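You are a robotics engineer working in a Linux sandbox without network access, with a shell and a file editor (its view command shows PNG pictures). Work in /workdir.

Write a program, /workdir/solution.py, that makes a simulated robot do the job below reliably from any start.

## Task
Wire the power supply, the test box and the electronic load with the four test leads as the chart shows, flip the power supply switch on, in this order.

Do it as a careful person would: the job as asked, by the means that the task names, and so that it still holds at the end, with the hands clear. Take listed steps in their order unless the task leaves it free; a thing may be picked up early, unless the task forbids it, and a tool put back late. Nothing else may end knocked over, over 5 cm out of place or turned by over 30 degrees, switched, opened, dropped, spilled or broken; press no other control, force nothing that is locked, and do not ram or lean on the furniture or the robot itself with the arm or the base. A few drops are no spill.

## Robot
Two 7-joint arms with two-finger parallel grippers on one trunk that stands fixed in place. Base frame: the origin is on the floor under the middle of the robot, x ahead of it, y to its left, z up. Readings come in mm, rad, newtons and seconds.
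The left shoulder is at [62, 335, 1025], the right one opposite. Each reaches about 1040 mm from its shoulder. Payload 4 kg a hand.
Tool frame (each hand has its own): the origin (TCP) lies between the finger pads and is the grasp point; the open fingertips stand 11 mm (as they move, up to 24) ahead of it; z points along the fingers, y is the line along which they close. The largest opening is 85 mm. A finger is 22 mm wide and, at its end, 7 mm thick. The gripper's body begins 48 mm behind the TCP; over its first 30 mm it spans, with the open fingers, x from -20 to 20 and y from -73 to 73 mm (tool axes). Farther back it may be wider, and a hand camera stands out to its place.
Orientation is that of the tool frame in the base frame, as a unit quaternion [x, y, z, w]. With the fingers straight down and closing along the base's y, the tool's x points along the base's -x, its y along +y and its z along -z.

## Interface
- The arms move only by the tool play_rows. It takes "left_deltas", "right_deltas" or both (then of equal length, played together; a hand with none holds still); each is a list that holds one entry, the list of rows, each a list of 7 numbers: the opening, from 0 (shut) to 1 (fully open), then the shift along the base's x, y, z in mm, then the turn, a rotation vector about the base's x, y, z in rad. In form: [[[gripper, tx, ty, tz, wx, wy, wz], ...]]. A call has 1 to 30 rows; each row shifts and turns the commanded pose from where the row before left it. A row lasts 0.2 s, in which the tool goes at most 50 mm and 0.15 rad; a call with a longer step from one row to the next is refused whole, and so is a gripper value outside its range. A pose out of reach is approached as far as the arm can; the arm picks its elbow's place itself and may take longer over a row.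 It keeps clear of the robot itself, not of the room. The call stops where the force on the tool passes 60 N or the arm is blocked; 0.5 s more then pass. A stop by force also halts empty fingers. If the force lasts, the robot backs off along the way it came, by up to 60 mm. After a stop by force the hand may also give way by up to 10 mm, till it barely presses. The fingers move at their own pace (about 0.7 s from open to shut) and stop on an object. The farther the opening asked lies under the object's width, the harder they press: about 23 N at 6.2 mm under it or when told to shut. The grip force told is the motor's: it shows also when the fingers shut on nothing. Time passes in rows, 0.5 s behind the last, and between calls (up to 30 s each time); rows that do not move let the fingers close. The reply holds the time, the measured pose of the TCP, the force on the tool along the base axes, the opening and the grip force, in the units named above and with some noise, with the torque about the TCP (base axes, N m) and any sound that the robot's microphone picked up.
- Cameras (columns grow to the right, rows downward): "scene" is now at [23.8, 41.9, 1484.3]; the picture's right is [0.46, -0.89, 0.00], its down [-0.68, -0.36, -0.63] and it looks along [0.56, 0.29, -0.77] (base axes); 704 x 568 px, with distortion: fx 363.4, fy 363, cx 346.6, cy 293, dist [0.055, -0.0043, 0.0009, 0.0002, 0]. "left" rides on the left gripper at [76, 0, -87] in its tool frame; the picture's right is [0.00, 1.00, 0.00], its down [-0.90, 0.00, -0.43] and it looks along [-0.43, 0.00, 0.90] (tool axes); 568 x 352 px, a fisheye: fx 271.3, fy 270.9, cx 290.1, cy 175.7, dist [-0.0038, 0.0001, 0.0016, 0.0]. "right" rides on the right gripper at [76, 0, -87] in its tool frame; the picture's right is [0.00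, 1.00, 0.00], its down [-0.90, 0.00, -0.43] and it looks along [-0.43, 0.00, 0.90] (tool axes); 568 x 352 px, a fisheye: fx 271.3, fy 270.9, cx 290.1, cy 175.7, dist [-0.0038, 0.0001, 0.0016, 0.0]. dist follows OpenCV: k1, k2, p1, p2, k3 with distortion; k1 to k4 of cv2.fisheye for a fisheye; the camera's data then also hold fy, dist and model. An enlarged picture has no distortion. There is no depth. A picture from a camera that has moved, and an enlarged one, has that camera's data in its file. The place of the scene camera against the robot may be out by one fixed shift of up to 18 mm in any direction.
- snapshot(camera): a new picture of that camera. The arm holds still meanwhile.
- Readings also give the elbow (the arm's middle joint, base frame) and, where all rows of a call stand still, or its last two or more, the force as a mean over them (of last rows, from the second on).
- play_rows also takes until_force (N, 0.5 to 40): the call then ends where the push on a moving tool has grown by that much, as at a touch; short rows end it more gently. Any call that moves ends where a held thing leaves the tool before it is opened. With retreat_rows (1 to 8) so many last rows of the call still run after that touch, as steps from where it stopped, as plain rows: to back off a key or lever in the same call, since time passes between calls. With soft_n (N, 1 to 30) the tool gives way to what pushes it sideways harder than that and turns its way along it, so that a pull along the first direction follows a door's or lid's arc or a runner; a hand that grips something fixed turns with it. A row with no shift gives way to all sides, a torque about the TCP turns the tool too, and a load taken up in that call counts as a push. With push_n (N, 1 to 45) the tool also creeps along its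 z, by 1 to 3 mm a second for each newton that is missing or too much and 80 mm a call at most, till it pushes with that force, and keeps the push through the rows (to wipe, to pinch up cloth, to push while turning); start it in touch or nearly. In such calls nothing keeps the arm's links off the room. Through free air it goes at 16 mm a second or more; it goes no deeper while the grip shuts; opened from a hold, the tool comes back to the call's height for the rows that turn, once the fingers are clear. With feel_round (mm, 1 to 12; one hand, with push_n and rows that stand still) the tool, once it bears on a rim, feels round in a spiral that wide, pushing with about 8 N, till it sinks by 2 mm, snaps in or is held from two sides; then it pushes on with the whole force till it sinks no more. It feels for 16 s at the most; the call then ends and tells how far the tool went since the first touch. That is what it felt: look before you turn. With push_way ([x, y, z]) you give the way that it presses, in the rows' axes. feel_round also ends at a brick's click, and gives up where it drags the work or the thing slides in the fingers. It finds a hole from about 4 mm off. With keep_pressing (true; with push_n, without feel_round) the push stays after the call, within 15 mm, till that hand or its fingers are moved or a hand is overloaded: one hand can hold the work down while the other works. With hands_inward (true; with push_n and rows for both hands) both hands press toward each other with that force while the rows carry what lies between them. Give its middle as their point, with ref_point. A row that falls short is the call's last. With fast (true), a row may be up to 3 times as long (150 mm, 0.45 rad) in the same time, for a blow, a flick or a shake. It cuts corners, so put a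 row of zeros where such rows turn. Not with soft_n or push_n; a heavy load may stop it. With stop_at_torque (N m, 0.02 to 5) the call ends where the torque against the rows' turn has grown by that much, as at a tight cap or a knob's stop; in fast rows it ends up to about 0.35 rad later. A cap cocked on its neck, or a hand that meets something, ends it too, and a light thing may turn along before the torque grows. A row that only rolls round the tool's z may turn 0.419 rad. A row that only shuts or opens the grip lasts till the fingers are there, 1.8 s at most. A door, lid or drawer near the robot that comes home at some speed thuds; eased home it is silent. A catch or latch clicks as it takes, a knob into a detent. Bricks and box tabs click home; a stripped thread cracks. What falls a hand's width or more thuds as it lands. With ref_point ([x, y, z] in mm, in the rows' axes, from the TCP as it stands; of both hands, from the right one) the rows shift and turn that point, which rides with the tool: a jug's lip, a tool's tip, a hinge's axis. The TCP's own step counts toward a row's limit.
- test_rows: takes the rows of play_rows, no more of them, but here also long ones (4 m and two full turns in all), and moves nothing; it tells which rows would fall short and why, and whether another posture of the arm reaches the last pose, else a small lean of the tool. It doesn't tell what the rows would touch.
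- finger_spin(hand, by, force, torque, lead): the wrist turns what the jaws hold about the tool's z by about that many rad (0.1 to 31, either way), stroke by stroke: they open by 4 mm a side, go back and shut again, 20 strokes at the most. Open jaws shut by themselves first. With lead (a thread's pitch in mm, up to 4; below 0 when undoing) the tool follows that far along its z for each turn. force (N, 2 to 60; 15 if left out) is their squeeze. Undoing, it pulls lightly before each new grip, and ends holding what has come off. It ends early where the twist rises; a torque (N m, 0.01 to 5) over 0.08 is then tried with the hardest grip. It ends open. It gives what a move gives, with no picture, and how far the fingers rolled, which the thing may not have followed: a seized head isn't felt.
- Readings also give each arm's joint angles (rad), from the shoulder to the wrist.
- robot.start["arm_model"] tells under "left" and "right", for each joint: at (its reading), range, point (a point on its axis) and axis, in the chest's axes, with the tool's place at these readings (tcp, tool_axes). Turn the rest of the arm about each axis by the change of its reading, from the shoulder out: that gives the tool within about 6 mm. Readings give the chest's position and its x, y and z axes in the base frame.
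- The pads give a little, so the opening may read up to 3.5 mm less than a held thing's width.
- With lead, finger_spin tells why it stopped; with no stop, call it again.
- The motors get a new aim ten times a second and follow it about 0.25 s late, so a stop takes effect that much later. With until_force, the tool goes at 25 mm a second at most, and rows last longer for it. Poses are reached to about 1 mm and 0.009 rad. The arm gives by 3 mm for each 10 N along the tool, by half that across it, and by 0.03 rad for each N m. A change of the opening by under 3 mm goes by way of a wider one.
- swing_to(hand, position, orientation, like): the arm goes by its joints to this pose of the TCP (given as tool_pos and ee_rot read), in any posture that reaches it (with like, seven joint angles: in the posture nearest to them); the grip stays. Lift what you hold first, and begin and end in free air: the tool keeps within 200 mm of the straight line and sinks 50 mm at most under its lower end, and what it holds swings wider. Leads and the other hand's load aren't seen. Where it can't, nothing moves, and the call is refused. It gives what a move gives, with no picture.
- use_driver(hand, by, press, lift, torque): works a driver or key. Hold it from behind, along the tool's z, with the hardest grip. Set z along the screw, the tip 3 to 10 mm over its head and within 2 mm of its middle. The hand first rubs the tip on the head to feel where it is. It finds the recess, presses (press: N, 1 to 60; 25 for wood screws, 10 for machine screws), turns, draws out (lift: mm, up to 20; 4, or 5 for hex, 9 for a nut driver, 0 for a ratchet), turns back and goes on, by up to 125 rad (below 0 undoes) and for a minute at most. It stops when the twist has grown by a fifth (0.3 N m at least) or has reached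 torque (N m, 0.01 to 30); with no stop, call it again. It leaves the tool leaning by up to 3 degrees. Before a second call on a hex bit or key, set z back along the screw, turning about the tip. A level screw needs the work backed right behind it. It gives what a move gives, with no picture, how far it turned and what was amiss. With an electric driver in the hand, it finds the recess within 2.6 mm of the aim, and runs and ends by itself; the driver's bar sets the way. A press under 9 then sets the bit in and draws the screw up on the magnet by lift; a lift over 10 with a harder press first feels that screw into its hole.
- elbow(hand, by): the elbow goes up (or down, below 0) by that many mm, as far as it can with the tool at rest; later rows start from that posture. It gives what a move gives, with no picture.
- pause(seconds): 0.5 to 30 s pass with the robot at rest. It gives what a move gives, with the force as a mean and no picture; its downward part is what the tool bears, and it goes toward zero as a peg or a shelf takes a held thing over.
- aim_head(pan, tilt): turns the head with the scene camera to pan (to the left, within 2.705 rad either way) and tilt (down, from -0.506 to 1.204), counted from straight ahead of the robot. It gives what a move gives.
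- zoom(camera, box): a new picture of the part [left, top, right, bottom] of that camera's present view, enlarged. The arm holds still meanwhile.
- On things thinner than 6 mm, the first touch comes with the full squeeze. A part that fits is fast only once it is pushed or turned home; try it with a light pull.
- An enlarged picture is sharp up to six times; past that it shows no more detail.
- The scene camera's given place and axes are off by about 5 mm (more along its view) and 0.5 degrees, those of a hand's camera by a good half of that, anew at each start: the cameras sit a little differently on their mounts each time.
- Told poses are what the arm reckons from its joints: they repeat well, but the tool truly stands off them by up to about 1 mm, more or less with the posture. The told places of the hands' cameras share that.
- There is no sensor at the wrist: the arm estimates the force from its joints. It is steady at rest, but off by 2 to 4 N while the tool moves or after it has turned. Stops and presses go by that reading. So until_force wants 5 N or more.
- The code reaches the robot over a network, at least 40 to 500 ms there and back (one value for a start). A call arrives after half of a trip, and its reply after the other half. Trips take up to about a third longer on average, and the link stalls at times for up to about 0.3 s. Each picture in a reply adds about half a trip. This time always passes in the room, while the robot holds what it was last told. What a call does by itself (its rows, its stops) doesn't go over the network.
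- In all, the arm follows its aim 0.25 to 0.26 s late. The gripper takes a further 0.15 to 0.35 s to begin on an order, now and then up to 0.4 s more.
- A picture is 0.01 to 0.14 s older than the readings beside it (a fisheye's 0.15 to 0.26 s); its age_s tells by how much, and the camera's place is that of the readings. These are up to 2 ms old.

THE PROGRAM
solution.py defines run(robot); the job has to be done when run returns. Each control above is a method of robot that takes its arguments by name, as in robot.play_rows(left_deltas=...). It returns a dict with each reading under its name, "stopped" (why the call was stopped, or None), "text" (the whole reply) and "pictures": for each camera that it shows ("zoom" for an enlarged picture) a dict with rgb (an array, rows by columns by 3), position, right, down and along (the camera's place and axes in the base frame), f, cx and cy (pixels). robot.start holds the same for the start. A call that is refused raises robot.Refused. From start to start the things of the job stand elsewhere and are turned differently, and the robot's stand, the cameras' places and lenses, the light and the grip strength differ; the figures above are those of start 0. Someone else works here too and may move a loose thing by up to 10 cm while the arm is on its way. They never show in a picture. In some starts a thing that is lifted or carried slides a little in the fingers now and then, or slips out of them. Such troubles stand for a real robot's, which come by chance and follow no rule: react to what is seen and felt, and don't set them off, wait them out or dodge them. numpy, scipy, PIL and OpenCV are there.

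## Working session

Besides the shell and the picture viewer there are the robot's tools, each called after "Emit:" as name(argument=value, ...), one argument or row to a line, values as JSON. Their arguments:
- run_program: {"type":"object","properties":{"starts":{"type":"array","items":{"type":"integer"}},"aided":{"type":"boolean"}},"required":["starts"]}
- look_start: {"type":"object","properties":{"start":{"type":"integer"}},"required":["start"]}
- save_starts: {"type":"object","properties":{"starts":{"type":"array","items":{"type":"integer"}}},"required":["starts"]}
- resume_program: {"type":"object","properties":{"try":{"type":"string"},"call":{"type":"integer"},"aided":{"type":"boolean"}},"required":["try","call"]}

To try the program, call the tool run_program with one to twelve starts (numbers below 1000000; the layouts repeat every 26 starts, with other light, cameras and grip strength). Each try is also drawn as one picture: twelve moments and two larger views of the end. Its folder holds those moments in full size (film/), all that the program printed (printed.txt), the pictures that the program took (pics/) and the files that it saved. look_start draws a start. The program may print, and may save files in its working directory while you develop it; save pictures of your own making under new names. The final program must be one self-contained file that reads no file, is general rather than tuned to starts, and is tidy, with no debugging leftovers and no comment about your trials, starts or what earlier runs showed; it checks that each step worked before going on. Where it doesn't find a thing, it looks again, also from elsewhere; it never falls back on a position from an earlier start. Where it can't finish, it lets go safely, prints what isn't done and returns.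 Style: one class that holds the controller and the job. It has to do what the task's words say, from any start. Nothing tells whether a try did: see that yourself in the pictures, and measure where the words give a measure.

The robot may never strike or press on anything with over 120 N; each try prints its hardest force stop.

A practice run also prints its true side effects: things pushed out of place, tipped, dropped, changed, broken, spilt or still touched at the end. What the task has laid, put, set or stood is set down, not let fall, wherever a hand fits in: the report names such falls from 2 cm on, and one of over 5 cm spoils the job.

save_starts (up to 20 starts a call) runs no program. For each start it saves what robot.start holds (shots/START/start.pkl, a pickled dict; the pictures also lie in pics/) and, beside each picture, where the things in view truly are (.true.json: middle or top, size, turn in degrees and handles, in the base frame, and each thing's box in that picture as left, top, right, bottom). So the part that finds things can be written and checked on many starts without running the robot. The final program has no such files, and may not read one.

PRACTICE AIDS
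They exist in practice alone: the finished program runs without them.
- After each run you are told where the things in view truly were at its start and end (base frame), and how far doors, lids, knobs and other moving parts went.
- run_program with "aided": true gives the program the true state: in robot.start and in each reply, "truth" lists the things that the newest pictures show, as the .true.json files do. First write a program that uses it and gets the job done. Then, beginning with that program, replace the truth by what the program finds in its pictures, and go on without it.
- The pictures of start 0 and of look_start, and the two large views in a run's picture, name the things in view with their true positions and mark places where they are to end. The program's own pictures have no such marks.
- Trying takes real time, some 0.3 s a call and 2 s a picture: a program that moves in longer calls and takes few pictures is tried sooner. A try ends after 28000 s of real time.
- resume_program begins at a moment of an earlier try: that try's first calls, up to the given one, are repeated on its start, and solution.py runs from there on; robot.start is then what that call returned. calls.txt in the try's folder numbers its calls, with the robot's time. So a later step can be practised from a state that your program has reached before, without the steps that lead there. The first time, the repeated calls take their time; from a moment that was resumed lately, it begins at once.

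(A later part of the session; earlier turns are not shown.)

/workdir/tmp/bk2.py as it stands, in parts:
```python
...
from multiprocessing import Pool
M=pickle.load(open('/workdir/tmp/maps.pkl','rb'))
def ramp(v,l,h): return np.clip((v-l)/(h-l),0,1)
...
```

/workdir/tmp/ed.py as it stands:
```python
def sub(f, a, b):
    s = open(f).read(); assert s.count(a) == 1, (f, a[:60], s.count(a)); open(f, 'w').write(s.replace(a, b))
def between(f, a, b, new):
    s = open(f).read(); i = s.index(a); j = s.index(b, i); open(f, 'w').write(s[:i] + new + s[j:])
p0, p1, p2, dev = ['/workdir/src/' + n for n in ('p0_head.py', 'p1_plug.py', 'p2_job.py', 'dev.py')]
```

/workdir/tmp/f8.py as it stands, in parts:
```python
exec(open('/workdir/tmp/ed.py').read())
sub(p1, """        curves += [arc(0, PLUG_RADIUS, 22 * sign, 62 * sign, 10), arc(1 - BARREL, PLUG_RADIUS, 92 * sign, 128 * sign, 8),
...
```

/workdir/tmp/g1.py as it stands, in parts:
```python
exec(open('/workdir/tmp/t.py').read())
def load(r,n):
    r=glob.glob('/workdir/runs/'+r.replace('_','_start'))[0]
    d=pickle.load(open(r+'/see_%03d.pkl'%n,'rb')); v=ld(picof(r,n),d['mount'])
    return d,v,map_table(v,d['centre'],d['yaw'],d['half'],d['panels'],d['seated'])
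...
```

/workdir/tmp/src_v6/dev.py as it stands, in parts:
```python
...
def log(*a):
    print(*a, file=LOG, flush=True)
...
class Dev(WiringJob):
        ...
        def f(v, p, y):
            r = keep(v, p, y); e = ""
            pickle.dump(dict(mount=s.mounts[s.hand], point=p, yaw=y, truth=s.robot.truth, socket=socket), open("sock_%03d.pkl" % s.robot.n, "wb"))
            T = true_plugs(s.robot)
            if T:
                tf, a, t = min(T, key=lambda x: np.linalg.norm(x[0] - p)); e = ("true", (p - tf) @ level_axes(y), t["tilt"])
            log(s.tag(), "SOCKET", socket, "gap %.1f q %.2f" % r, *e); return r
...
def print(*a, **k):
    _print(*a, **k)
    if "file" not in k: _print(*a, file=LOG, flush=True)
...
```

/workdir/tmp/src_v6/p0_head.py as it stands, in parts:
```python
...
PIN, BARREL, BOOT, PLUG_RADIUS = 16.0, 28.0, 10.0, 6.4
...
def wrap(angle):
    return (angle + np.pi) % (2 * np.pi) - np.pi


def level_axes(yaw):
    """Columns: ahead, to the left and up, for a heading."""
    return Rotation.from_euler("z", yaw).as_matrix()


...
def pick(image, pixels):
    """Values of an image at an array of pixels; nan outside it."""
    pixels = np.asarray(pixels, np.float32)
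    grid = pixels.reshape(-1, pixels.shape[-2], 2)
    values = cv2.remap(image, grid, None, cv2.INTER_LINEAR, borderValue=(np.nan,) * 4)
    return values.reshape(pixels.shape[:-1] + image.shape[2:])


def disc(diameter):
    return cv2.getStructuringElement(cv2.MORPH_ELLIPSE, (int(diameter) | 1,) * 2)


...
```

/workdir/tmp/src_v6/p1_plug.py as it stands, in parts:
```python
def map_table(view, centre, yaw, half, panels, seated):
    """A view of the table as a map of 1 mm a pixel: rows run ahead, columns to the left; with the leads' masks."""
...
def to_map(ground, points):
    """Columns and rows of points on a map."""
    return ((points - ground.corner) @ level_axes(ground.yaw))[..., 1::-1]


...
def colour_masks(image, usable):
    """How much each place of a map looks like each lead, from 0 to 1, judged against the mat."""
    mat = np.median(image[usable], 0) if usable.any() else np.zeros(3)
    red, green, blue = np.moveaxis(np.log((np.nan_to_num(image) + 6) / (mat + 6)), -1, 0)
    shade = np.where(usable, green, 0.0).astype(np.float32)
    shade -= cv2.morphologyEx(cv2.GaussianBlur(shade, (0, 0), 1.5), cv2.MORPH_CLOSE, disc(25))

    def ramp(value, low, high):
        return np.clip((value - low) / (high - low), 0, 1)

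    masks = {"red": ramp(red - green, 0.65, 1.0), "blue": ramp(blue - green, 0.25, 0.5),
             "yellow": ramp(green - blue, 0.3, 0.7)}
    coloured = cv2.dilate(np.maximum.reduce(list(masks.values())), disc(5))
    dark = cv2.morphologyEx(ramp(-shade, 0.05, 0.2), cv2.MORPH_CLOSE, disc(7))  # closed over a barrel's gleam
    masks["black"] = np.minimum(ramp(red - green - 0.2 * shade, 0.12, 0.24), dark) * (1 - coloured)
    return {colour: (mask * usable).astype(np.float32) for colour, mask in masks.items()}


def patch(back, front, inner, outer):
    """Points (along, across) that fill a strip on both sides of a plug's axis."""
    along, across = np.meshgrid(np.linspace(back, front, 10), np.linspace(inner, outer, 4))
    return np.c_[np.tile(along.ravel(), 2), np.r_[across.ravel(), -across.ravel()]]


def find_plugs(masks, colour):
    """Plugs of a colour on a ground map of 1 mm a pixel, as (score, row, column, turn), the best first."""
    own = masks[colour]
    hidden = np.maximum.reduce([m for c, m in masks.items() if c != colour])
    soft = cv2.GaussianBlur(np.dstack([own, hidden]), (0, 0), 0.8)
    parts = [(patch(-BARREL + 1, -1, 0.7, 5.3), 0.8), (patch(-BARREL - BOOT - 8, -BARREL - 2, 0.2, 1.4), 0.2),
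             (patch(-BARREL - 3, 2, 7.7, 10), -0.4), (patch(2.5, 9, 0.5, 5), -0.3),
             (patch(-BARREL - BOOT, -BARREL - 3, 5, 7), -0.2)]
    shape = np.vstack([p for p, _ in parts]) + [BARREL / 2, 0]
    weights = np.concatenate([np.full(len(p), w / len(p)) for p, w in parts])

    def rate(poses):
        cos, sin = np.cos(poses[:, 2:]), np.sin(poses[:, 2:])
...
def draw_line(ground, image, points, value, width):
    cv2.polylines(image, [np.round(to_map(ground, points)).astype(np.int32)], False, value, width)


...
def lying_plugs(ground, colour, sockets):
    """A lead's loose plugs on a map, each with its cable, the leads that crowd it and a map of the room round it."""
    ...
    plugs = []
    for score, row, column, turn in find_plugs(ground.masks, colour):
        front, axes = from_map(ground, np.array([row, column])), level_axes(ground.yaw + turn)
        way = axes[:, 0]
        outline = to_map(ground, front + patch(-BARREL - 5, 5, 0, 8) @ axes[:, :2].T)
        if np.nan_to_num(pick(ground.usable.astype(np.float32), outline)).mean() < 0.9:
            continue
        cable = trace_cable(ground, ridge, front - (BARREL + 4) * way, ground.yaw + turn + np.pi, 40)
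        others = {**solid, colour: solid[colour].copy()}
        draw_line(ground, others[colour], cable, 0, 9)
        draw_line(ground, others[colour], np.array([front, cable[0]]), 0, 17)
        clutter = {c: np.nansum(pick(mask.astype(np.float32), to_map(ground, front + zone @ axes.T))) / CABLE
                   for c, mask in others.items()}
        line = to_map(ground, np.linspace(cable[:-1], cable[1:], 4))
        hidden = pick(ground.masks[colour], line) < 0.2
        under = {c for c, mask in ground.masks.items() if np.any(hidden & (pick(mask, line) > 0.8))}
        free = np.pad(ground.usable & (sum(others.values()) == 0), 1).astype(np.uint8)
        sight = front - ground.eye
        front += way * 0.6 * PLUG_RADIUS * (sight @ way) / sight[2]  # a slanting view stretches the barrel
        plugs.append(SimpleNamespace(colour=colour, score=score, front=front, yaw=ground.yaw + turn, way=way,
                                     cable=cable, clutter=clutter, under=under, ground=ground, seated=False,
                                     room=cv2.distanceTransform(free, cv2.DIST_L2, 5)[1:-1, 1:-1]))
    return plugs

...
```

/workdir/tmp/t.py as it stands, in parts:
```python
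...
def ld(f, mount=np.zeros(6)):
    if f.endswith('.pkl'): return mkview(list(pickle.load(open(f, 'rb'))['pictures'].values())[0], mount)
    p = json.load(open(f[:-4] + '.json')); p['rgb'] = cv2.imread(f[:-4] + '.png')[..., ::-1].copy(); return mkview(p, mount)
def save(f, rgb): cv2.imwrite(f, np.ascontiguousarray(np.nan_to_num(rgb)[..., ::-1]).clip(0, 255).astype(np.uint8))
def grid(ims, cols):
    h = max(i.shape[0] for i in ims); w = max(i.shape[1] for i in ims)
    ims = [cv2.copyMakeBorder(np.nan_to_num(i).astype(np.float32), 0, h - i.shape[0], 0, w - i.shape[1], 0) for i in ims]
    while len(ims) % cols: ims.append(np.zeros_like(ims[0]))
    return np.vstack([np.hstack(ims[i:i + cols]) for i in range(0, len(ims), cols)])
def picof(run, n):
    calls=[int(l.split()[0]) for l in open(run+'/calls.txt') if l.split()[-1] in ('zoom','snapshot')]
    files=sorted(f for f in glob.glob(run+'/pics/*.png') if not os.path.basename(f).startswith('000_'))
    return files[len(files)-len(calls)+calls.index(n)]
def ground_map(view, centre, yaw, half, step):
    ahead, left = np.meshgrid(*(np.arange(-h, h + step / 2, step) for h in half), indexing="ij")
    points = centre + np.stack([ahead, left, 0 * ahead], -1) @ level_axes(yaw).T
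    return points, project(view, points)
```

View /workdir/tmp/a.png

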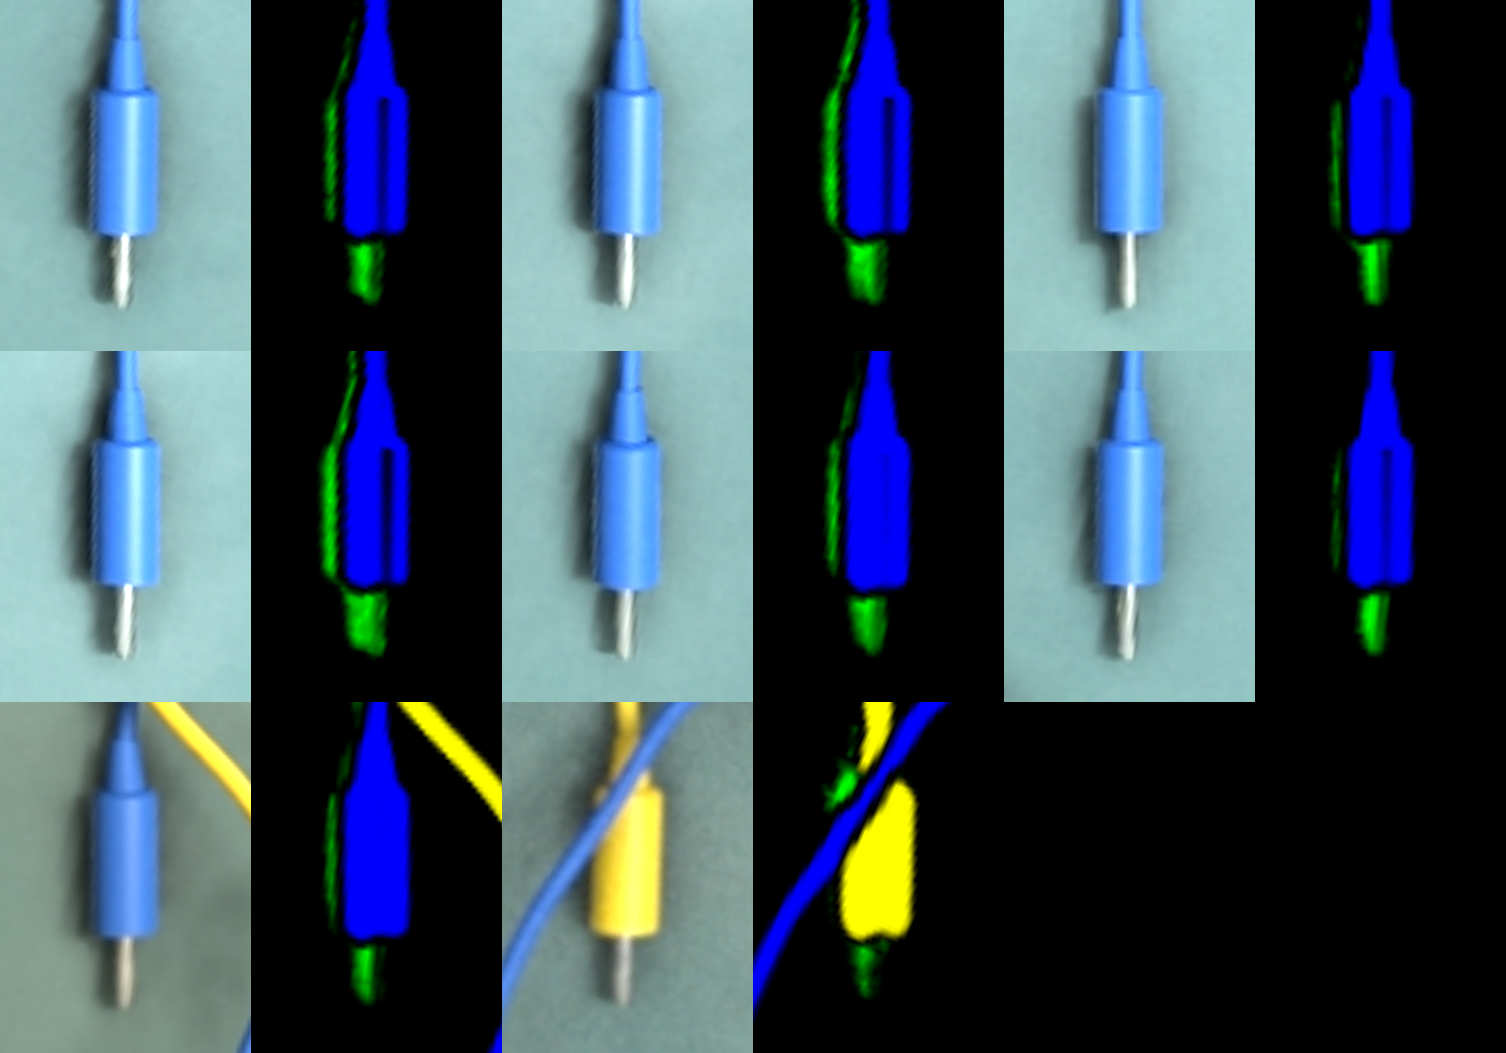

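```bash
cd /workdir && cp -r src tmp/src_v7 && grep -n "def colour_masks\|def find_plugs\|def lying_plugs\|def trace_cable" src/*.py && cat > tmp/g3.py <<'E'
# caches the maps of all saved table views
exec(open('/workdir/tmp/t.py').read())
import multiprocessing as mp
os.makedirs('/workdir/tmp/maps',exist_ok=True)
def one(f):
    r=os.path.dirname(f); n=int(f[-7:-4]); name=os.path.basename(r).replace('start','')+':%d'%n
    out='/workdir/tmp/maps/'+name+'.pkl'
    if os.path.exists(out): return 1
    try:
        d=pickle.load(open(f,'rb')); v=ld(picof(r,n),d['mount'])
        g=map_table(v,d['centre'],d['yaw'],d['half'],d['panels'],d['seated'])
    except Exception as e: return 0
    g.masks={c:(m*255).astype(np.uint8) for c,m in g.masks.items()}
    import zlib
    open(out,'wb').write(zlib.compress(pickle.dumps((d,g)),1)); return 1
fs=[f for f in sorted(glob.glob('/workdir/runs/*/see_*.pkl')) if f.split('/')[3][:3] in ('012','015','019','020','022','023','024','025','026','027','029')]
with mp.Pool(2) as p: print(sum(p.map(one,fs,20)),len(fs))
E
time OMP_NUM_THREADS=1 python3 tmp/g3.py; du -sh tmp/maps; df -h /workdir | tail -1
```

```text
src/p1_plug.py:35:def colour_masks(image, usable):
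src/p1_plug.py:59:def find_plugs(masks, colour):
src/p1_plug.py:103:def trace_cable(ground, ridge, start, yaw, count):
src/p1_plug.py:118:def lying_plugs(ground, colour, sockets):
2620 2620
25M	tmp/maps
/dev/vda        252G  6.0G   76G   8% /
real	1m16.013s
user	2m6.672s
sys	0m13.952s
```

```bash
cd /workdir && cat > tmp/g4.py <<'E'
# usage: g4.py NAME ; runs lying_plugs of the present sources on all cached maps
exec(open('/workdir/tmp/t.py').read())
import multiprocessing as mp, zlib
cv2.setNumThreads(1)
W={'red': [0, 2], 'black': [1, 3], 'yellow': [6, 9], 'blue': [7, 8]}
def cached(name):
    d,g=pickle.loads(zlib.decompress(open('/workdir/tmp/maps/'+name+'.pkl','rb').read()))
    g.masks={c:(m/255).astype(np.float32) for c,m in g.masks.items()}; return d,g
def one(name):
    d,g=cached(name)
    return name,[dict(colour=c,score=p.score,front=p.front,yaw=p.yaw,clutter=p.clutter,under=p.under,cable=p.cable) for c in sorted(d['colours']) for p in lying_plugs(g,c,W[c])]
if __name__=='__main__':
    names=[f[:-4] for f in sorted(os.listdir('/workdir/tmp/maps'))]
    with mp.Pool(2) as p: pickle.dump(dict(p.map(one,names,20)),open('/workdir/tmp/res_%s.pkl'%sys.argv[1],'wb'))
E
time OMP_NUM_THREADS=1 python3 tmp/g4.py old
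python3 - <<'E'
exec(open('/workdir/tmp/ed.py').read())
sub(p1,'''    hidden = np.maximum.reduce([m for c, m in masks.items() if c != colour])
''','''    hidden = cv2.dilate(np.maximum.reduce([m for c, m in masks.items() if c != colour]), blind_rim(colour))
''')
sub(p1,'''def patch(back, front, inner, outer):''','''def blind_rim(colour):
    """The rim along the other leads in which a lead cannot be told from their shadows."""
    return disc(5 if colour == "black" else 1)


def patch(back, front, inner, outer):''')
sub(p1,'''list(masks.values())), disc(5))''','''list(masks.values())), blind_rim("black"))''')
sub(p1,'''        others = {**solid, colour: solid[colour].copy()}
''','''        others = {c: mask.copy() for c, mask in solid.items()}
''')
sub(p1,'''        draw_line(ground, others[colour], np.array([front, cable[0]]), 0, 17)
''','''        draw_line(ground, others[colour], np.array([front, cable[0]]), 0, 17)
        draw_line(ground, others["black"], np.array([front - 8 * way, cable[0]]), 0, 23)  # its shadow
        draw_line(ground, others["black"], np.array([front, front + PIN * way]), 0, 7)  # its pin
''')
sub(p1,'''        hidden = pick(ground.masks[colour], line) < 0.2
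''','''        hidden = pick(cv2.dilate(ground.masks[colour], blind_rim(colour)), line) < 0.2
''')
E
time OMP_NUM_THREADS=1 python3 tmp/g4.py new
```

```text
real	3m41.304s
user	6m41.113s
sys	0m34.624s

real	3m53.333s
user	6m53.398s
sys	0m34.919s
```

```bash
cd /workdir && cat > tmp/g5.py <<'E'
__name__='x'
exec(open('/workdir/tmp/g4.py').read())
import collections
A,B=[pickle.load(open('/workdir/tmp/res_%s.pkl'%n,'rb')) for n in sys.argv[1:3]]
def truth(d):
    out=[]
    for t in d['truth'] or []:
        if t['name'].endswith(' plug'):
            a=np.radians(t['yaw']+90); out.append((t['name'].split()[0],np.array(t['centre'])+11*np.array([np.cos(a),np.sin(a),0]),a))
    return out
def real(p,T): return any(c==p['colour'] and np.linalg.norm((f-p['front'])[:2])<8 and abs(wrap(a-p['yaw']))<0.4 for c,f,a in T) if T else None
cases=collections.defaultdict(list)
for n in A:
    T=None
    def tr():
        global T
        if T is None: T=truth(cached(n)[0])
        return T
    for p in A[n]:
        m=[q for q in B[n] if q['colour']==p['colour'] and np.linalg.norm(q['front']-p['front'])<6]
        if not m: cases['lost',real(p,tr())].append((n,p)); continue
        q=m[0]; fa,fb=[sum(x['clutter'].values())<5 for x in (p,q)]
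        if fa!=fb: cases['free',fb].append((n,q))
        if p['under']!=q['under']: cases['under',bool(q['under']-p['under'])].append((n,q))
        elif q['under'] and q['colour']=='black': cases['under kept',0].append((n,q))
    for q in B[n]:
        if not [p for p in A[n] if q['colour']==p['colour'] and np.linalg.norm(q['front']-p['front'])<6]: cases['gained',real(q,tr())].append((n,q))
print(sum(map(len,A.values())),{k:len(v) for k,v in cases.items()})
pickle.dump(dict(cases),open('/workdir/tmp/cases.pkl','wb'))
E
cat > tmp/g6.py <<'E'
__name__='x'
exec(open('/workdir/tmp/g4.py').read())
C=pickle.load(open('/workdir/tmp/cases.pkl','rb')); ims=[]; mode=sys.argv[1]; cols=int(sys.argv[2])
for key in sys.argv[3:]:
    seen=[]
    for n,p in C[eval(key)]:
        r,k=n.split(':')
        if any(r==s and np.linalg.norm(f-p['front'])<8 for s,f in seen) or len(ims)>=48: continue
        seen.append((r,p['front']))
        d,g=cached(n); v=ld(picof('/workdir/runs/'+r.replace('_','_start'),int(k)),d['mount'])
        way=level_axes(p['yaw'])[:,0]
        if mode=='plug': pts,px=ground_map(v,p['front']-10*way,p['yaw'],(38,32),0.35)
        else:
            c=p['cable'].mean(0); pts,px=ground_map(v,c,g.yaw,(95,95),0.6)
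        im=np.nan_to_num(pick(v.rgb,px)*1.3).astype(np.float32)
        if mode!='plug':
            for q in p['cable'][::2]: cv2.circle(im,tuple(int(x) for x in ((q-pts[0,0])@level_axes(g.yaw))[1::-1]/0.6),1,(255,255,255),-1)
        cv2.putText(im,n,(2,12),0,0.4,(255,255,0),1); cv2.putText(im,'%s %.2f %.0f'%(p['colour'],p['score'],sum(p['clutter'].values())),(2,im.shape[0]-5),0,0.4,(255,255,0),1); ims.append(im)
save('/workdir/tmp/a.png',grid(ims,cols))
E
python3 tmp/g5.py old new; python3 tmp/g6.py cable 5 "('under',False)"
```

```text
3635 {('under kept', 0): 404, ('free', np.True_): 77, ('gained', False): 79, ('gained', True): 12, ('under', True): 1, ('lost', False): 2, ('gained', None): 4}Traceback (most recent call last):
  File "/workdir/tmp/g6.py", line 6, in <module>
    for n,p in C[eval(key)]:
               ~^^^^^^^^^^^
KeyError: ('under', False)
```

View /workdir/tmp/a.png

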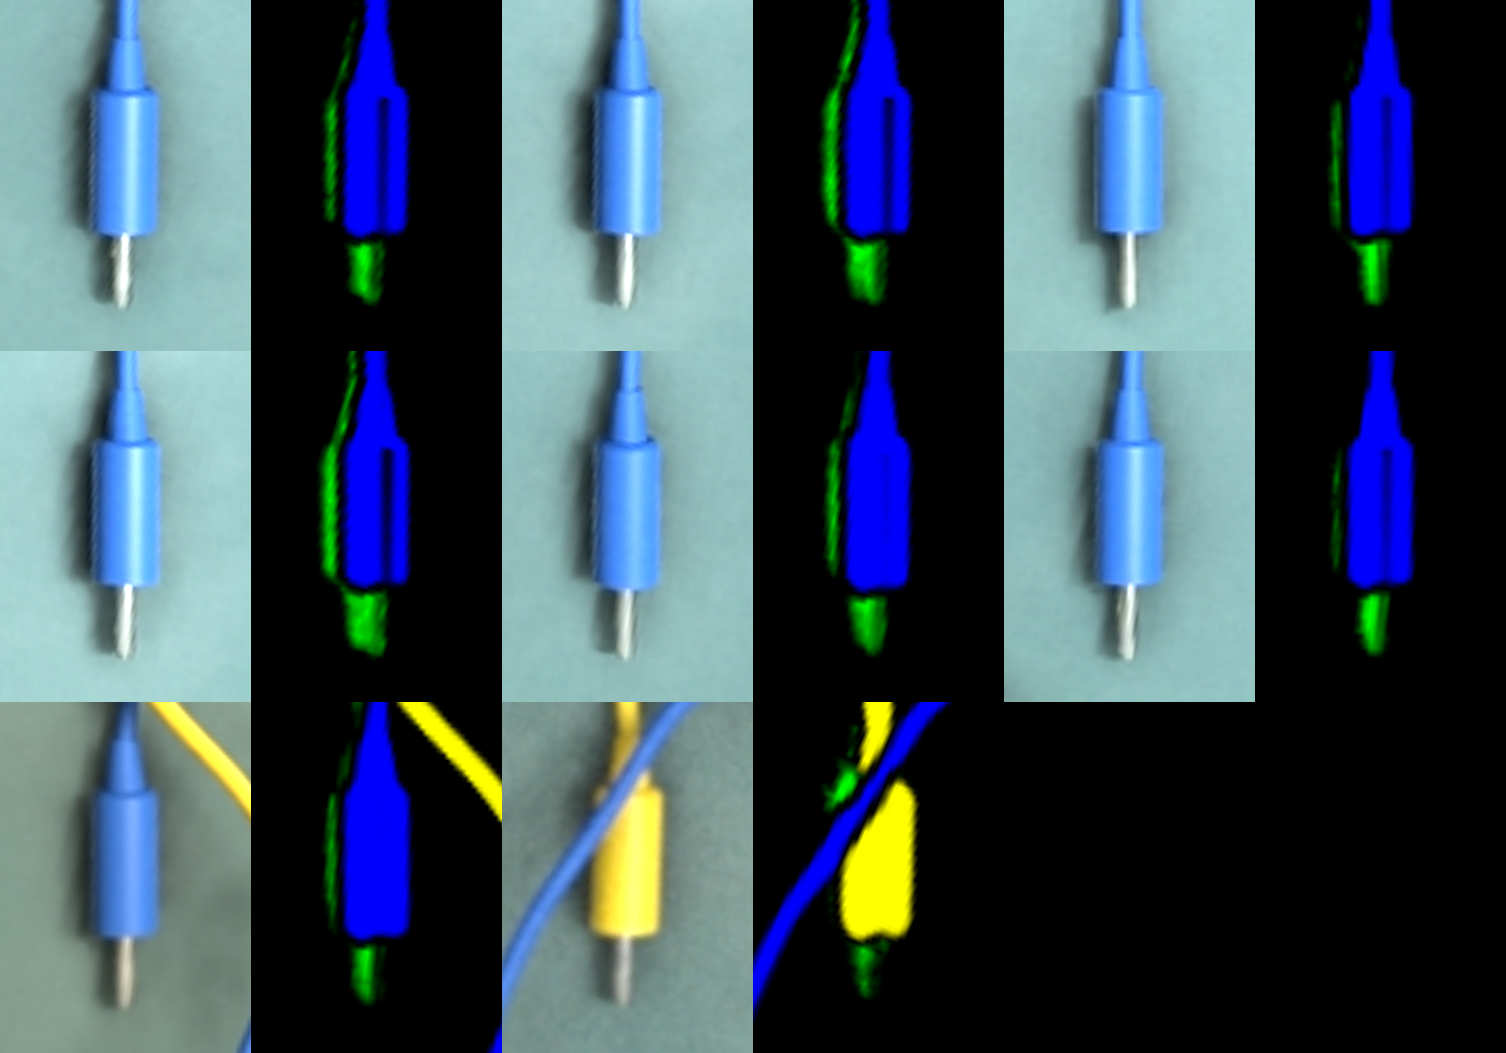

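```bash
cd /workdir && cat > tmp/g7.py <<'E'
__name__='x'
exec(open('/workdir/tmp/g4.py').read())
C=pickle.load(open('/workdir/tmp/cases.pkl','rb')); R=pickle.load(open('/workdir/tmp/res_new.pkl','rb'))
print(sorted({n.split(':')[0] for n,p in C['gained',False]}), np.percentile([p['score'] for n,p in C['gained',False]],[0,50,90,100]))
print([(n,round(p['score'],2)) for n,p in C['gained',True]+C['gained',None]])
ims=[]
for n,ps in R.items():
    if len({p['colour'] for p in ps})<2: continue
    for p in ps:
        if not p['under'] & {q['colour'] for q in ps}: continue
        d,g=cached(n); r,k=n.split(':')
        if int(k)>330 or r in ('020_113','022_139','019_115') or r=='029_167775' and int(k)>100 or any(r==x[0] and p['colour']==x[1] for x in ims): continue
        v=ld(picof('/workdir/runs/'+r.replace('_','_start'),int(k)),d['mount'])
        line=np.linspace(p['cable'][:-1],p['cable'][1:],4).reshape(-1,3); px=to_map(g,line)
        bad=(pick(g.masks[p['colour']],px)<0.2)&(pick(g.masks[list(p['under'])[0]],px)>0.8)
        c=line[bad][0]
        pts,pix=ground_map(v,c,g.yaw,(32,32),0.3); im=np.nan_to_num(pick(v.rgb,pix)*1.3).astype(np.float32)
        for q in p['cable']: cv2.circle(im,tuple(int(x) for x in ((q-pts[0,0])@level_axes(g.yaw))[1::-1]/0.3),1,(255,255,255),-1)
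        cv2.putText(im,n+' '+p['colour'],(2,12),0,0.45,(255,255,0),1); ims.append((r,p['colour'],im))
print(len(ims)); save('/workdir/tmp/a.png',grid([x[2] for x in ims[:49]],7))
E
python3 tmp/g7.py
```

```text
['012_1', '012_12', '012_20', '012_22', '012_9', '015_106', '015_116', '015_124', '019_124', '020_113', '020_124', '022_139', '022_150', '023_139', '024_165', '024_176'] [0.62 0.64 0.71 0.73]
[('012_22:195', np.float64(0.68)), ('012_22:237', np.float64(0.68)), ('012_22:260', np.float64(0.64)), ('012_22:281', np.float64(0.64)), ('012_22:302', np.float64(0.62)), ('012_22:323', np.float64(0.63)), ('012_22:365', np.float64(0.65)), ('022_150:77', np.float64(0.72)), ('024_165:91', np.float64(0.72)), ('024_191:118', np.float64(0.74)), ('024_191:131', np.float64(0.71)), ('024_191:90', np.float64(0.69)), ('029_167775:138', np.float64(0.64)), ('029_167775:141', np.float64(0.65)), ('029_167775:171', np.float64(0.62)), ('029_167775:200', np.float64(0.63))]
113
```

View /workdir/tmp/a.png

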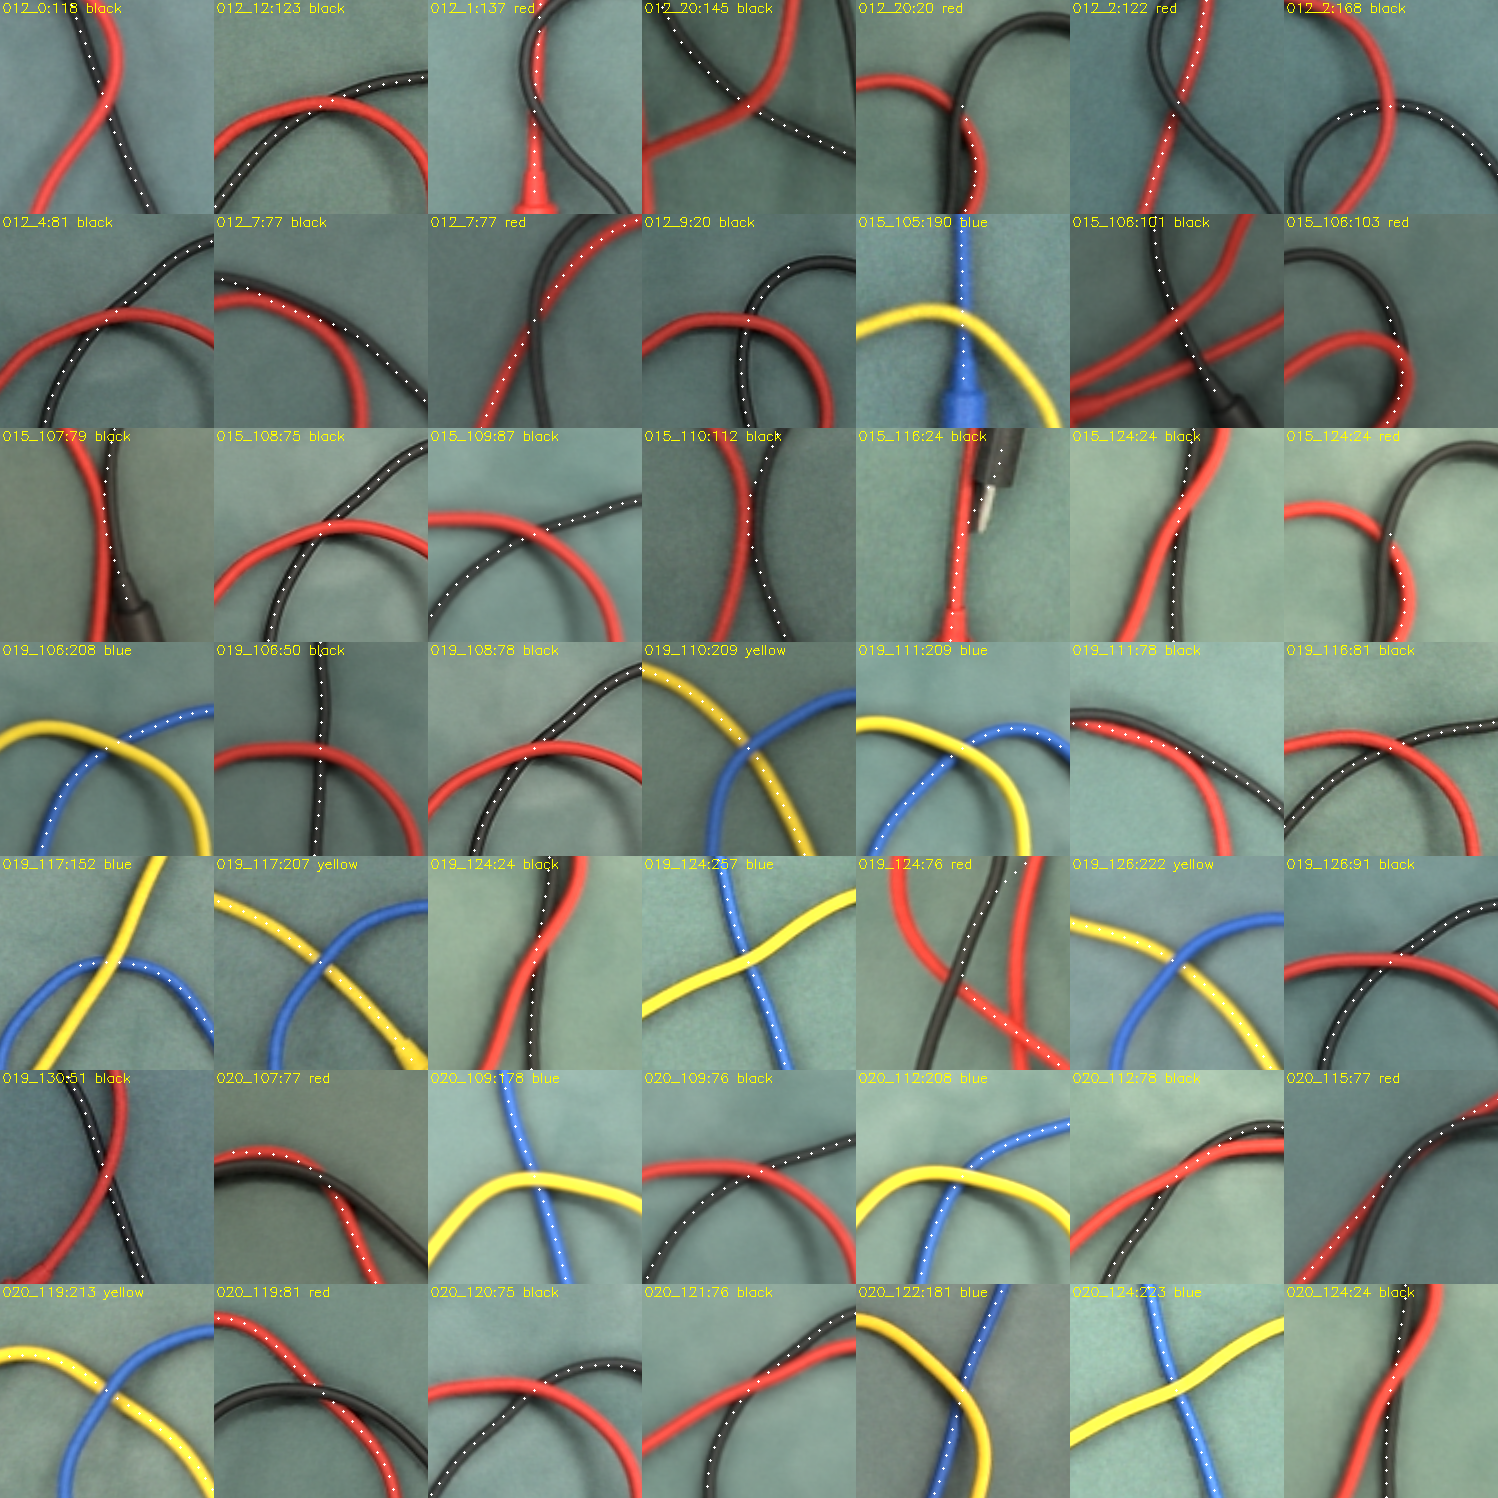

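```bash
cd /workdir && python3 tmp/g6.py plug 8 "('gained',False)"
```

```text
(no output)
```

View /workdir/tmp/a.png

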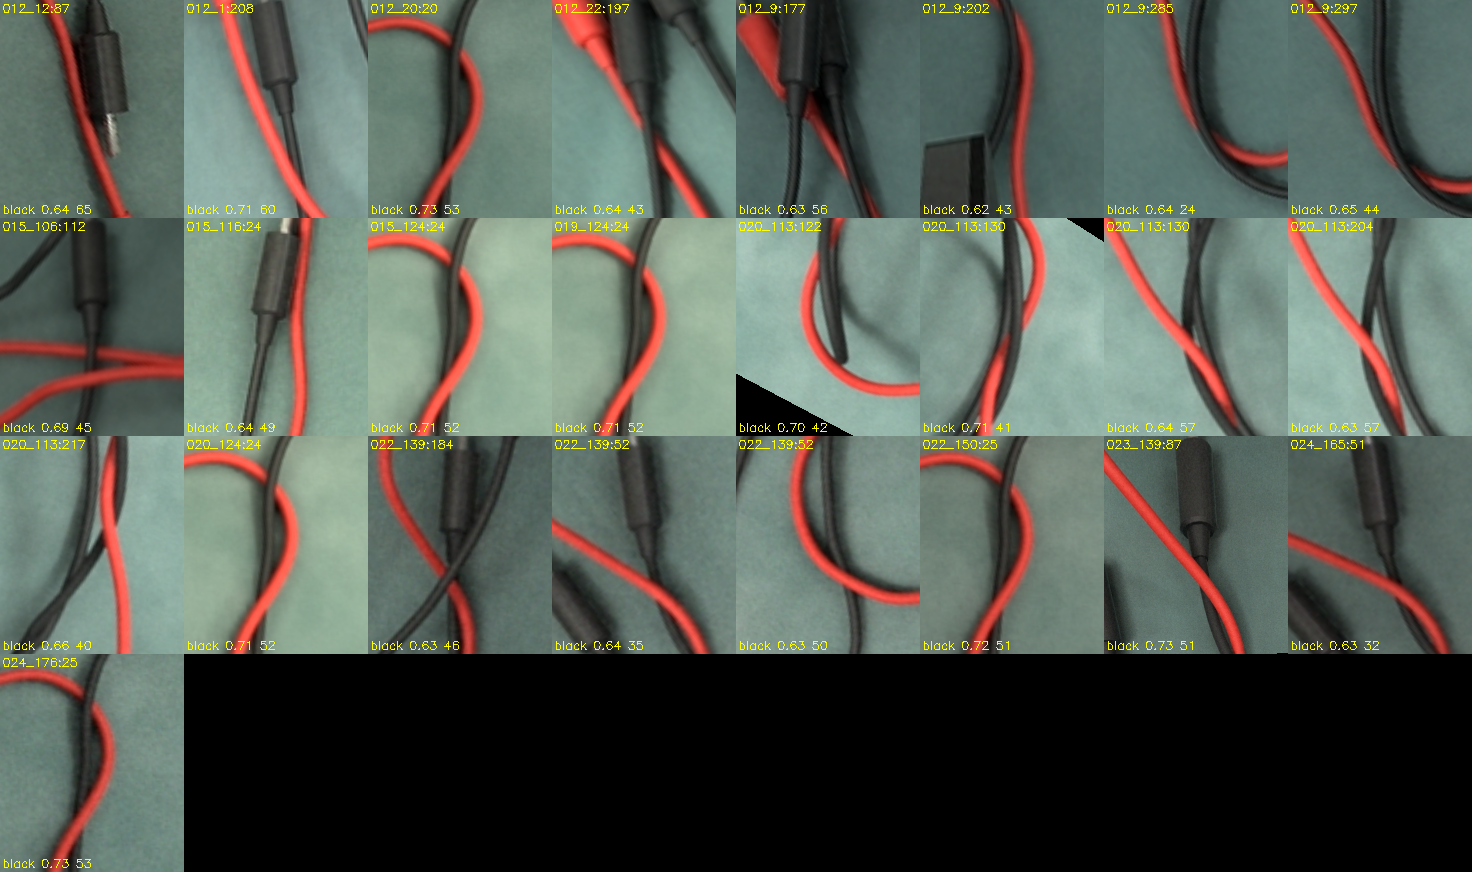

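```bash
cd /workdir && cp tmp/src_v7/p1_plug.py src/p1_plug.py && cat > tmp/g8.py <<'E'
exec(open('/workdir/tmp/t.py').read())
out=[]
keep=colour_masks
def colour_masks(image,usable):
    global IM,US; IM,US=image,usable; return keep(image,usable)
seen=set()
for f in sorted(glob.glob('/workdir/runs/02[2469]*/see_0[2-3]?.pkl')):
    r=os.path.dirname(f); n=int(f[-7:-4])
    d=pickle.load(open(f,'rb'))
    if r in seen or d['half']<100: continue
    seen.add(r)
    g=map_table(ld(picof(r,n),d['mount']),d['centre'],d['yaw'],d['half'],d['panels'],d['seated'])
    mat=np.median(IM[US],0); red,green,blue=np.moveaxis(np.log((np.nan_to_num(IM)+6)/(mat+6)),-1,0)
    shade=np.where(US,green,0.0).astype(np.float32); shade-=cv2.morphologyEx(cv2.GaussianBlur(shade,(0,0),1.5),cv2.MORPH_CLOSE,disc(25))
    B=cv2.erode((g.masks['black']>0.8).astype(np.uint8),disc(3))>0; Rm=(g.masks['red']>0.5).astype(np.uint8)
    core=cv2.erode(Rm,disc(3))>0
    rim=(cv2.dilate(Rm,disc(7))>0)&(cv2.dilate(B.astype(np.uint8),disc(21))==0)&US&(red<-0.05)
    if B.sum()<50 or core.sum()<50: continue
    q=lambda x,p:np.percentile(x,p) if len(x) else 0*np.array(p)
    print(r[-11:],mat.round(),'black shade',q(shade[B],[10,50,90]),'R',q(red[B],[50,90]),'| red R',q(red[core],[2,50]),'| rim shade',q(shade[rim],[1,10]),rim.sum())
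E
python3 tmp/g8.py | awk 'NR%2'
```

```text
22_start133 [ 99. 119. 112.] black shade [-1.19 -0.73 -0.42] R [-0.57 -0.36] | red R [0.36 0.66] | rim shade [-0.71 -0.48] 1483
22_start139 [ 86. 102.  96.] black shade [-1.05 -0.72 -0.49] R [-0.6  -0.42] | red R [0.41 0.66] | rim shade [-0.94 -0.44] 1222
22_start143 [75. 95. 90.] black shade [-1.15 -0.76 -0.49] R [-0.61 -0.41] | red R [0.41 0.67] | rim shade [-0.64 -0.44] 1422
22_start150 [81. 94. 86.] black shade [-1.24 -0.84 -0.52] R [-0.68 -0.45] | red R [0.29 0.66] | rim shade [-0.76 -0.57] 1182
22_start153 [114. 127. 109.] black shade [-1.15 -0.71 -0.44] R [-0.58 -0.39] | red R [0.42 0.64] | rim shade [-0.66 -0.4 ] 1397
22_start155 [101. 119. 111.] black shade [-1.18 -0.76 -0.43] R [-0.63 -0.36] | red R [0.43 0.65] | rim shade [-0.56 -0.4 ] 1409
24_start159 [ 89. 110. 110.] black shade [-1.33 -0.83 -0.49] R [-0.63 -0.34] | red R [0.31 0.67] | rim shade [-0.9  -0.66] 1412
24_start165 [70. 82. 78.] black shade [-1.09 -0.7  -0.49] R [-0.6  -0.43] | red R [0.39 0.67] | rim shade [-0.96 -0.43] 1261
24_start169 [107. 136. 141.] black shade [-1.15 -0.77 -0.49] R [-0.62 -0.4 ] | red R [0.39 0.65] | rim shade [-0.61 -0.43] 1450
24_start176 [75. 93. 86.] black shade [-1.32 -0.97 -0.56] R [-0.79 -0.44] | red R [0.23 0.67] | rim shade [-0.94 -0.76] 1048
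24_start180 [ 87. 111. 106.] black shade [-0.99 -0.76 -0.44] R [-0.65 -0.4 ] | red R [0.39 0.61] | rim shade [-0.46 -0.34] 1362
_start78026 [ 82. 109. 104.] black shade [-0.92 -0.7  -0.45] R [-0.6  -0.45] | red R [0.47 0.68] | rim shade [-0.76 -0.38] 1186
_start79951 [ 94. 116. 111.] black shade [-1.04 -0.73 -0.41] R [-0.58 -0.39] | red R [0.42 0.66] | rim shade [-0.59 -0.36] 1191
_start82842 [102. 116. 105.] black shade [-1.03 -0.71 -0.51] R [-0.57 -0.38] | red R [0.37 0.66] | rim shade [-0.59 -0.38] 1268
_start84768 [ 86. 108. 102.] black shade [-0.96 -0.64 -0.41] R [-0.57 -0.4 ] | red R [0.44 0.67] | rim shade [-0.67 -0.38] 1722
_start86696 [76. 98. 98.] black shade [-1.14 -0.67 -0.43] R [-0.53 -0.35] | red R [0.32 0.63] | rim shade [-0.61 -0.38] 1326
_start88623 [ 88. 105.  97.] black shade [-1.14 -0.76 -0.51] R [-0.61 -0.45] | red R [0.38 0.66] | rim shade [-0.71 -0.46] 1271
start157093 [108. 123. 110.] black shade [-1.09 -0.71 -0.4 ] R [-0.58 -0.38] | red R [0.44 0.66] | rim shade [-0.56 -0.36] 1249
start159231 [ 84. 108. 108.] black shade [-1.09 -0.7  -0.43] R [-0.56 -0.37] | red R [0.48 0.69] | rim shade [-0.52 -0.36] 1327
start161366 [58. 72. 71.] black shade [-1.1  -0.79 -0.48] R [-0.66 -0.43] | red R [0.43 0.68] | rim shade [-0.59 -0.39] 1123
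start163502 [ 98. 123. 120.] black shade [-1.12 -0.71 -0.48] R [-0.62 -0.42] | red R [0.37 0.67] | rim shade [-0.75 -0.48] 1419
start165638 [106. 125. 110.] black shade [-1.07 -0.7  -0.46] R [-0.6  -0.43] | red R [0.39 0.63] | rim shade [-0.75 -0.42] 1557
start167775 [79. 97. 91.] black shade [-1.04 -0.75 -0.44] R [-0.59 -0.43] | red R [0.43 0.65] | rim shade [-0.46 -0.34] 1036
```

```bash
cd /workdir && python3 - <<'E'
exec(open('/workdir/tmp/ed.py').read())
sub(p1,'''    coloured = cv2.dilate(np.maximum.reduce(list(masks.values())), disc(5))
''','''    fringe = cv2.dilate(np.maximum.reduce(list(masks.values())), disc(5)) * ramp(red, -0.45, -0.25)
''')
sub(p1,"dark) * (1 - coloured)","dark) * (1 - fringe)")
sub(p1,'''        others = {**solid, colour: solid[colour].copy()}
''','''        others = {c: mask.copy() for c, mask in solid.items()}
''')
sub(p1,'''        draw_line(ground, others[colour], np.array([front, cable[0]]), 0, 17)
''','''        draw_line(ground, others[colour], np.array([front, cable[0]]), 0, 17)
        draw_line(ground, others["black"], np.array([front - 8 * way, cable[0]]), 0, 23)  # its shadow
        draw_line(ground, others["black"], np.array([front, front + PIN * way]), 0, 7)  # its pin
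''')
E
rm -r tmp/maps; OMP_NUM_THREADS=1 python3 tmp/g3.py; OMP_NUM_THREADS=1 python3 tmp/g4.py new; python3 tmp/g5.py old new;  python3 tmp/g6.py plug 8 "('gained',False)" "('free',False)" "('lost',True)"
```

```text
2620 2620
3635 {('under kept', 0): 332, ('free', np.True_): 77, ('under', True): 133, ('gained', False): 283, ('lost', False): 7, ('gained', True): 10, ('under', False): 73, ('lost', True): 4, ('gained', None): 35, ('lost', None): 2}Traceback (most recent call last):
  File "/workdir/tmp/g6.py", line 6, in <module>
    for n,p in C[eval(key)]:
               ~^^^^^^^^^^^
KeyError: ('free', False)
```

```bash
cd /workdir && cat > tmp/g7.py <<'E'
__name__='x'
exec(open('/workdir/tmp/g4.py').read())
A,B=[pickle.load(open('/workdir/tmp/res_%s.pkl'%n,'rb')) for n in sys.argv[1:3]]
ims=[]
for n,ps in B.items():
    if len({p['colour'] for p in ps})<2: continue
    r,k=n.split(':')
    if int(k)>330 or r in ('020_113','022_139','019_115') or r=='029_167775' and int(k)>100: continue
    for p in ps:
        o=[q for q in A[n] if q['colour']==p['colour'] and np.linalg.norm(q['front']-p['front'])<6]
        if not o or o[0]['under']==p['under'] or p['score']<0.72 or any(r==x[0] and p['colour']==x[1] for x in ims): continue
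        d,g=cached(n); v=ld(picof('/workdir/runs/'+r.replace('_','_start'),int(k)),d['mount'])
        c=list(o[0]['under']^p['under'])[0]; line=np.linspace(p['cable'][:-1],p['cable'][1:],4).reshape(-1,3); px=to_map(g,line)
        at=line[np.nanargmax(pick(cv2.GaussianBlur(g.masks[c],(0,0),2),px)-0.3*pick(g.masks[p['colour']],px))]
        pts,pix=ground_map(v,at,g.yaw,(30,30),0.32); im=np.nan_to_num(pick(v.rgb,pix)*1.3).astype(np.float32)
        for q in p['cable']: cv2.circle(im,tuple(int(x) for x in ((q-pts[0,0])@level_axes(g.yaw))[1::-1]/0.32),1,(255,255,255),-1)
        cv2.putText(im,n,(2,12),0,0.45,(255,255,0),1); cv2.putText(im,p['colour']+(' NOW under' if c in p['under'] else ' no more'),(2,182),0,0.45,(255,255,0),1); ims.append((r,p['colour'],im,c in p['under']))
print(len(ims),sum(x[3] for x in ims)); ims.sort(key=lambda x:x[3]); save('/workdir/tmp/a.png',grid([x[2] for x in ims[:48]],8))
E
python3 tmp/g7.py old new
```

```text
48 43
```

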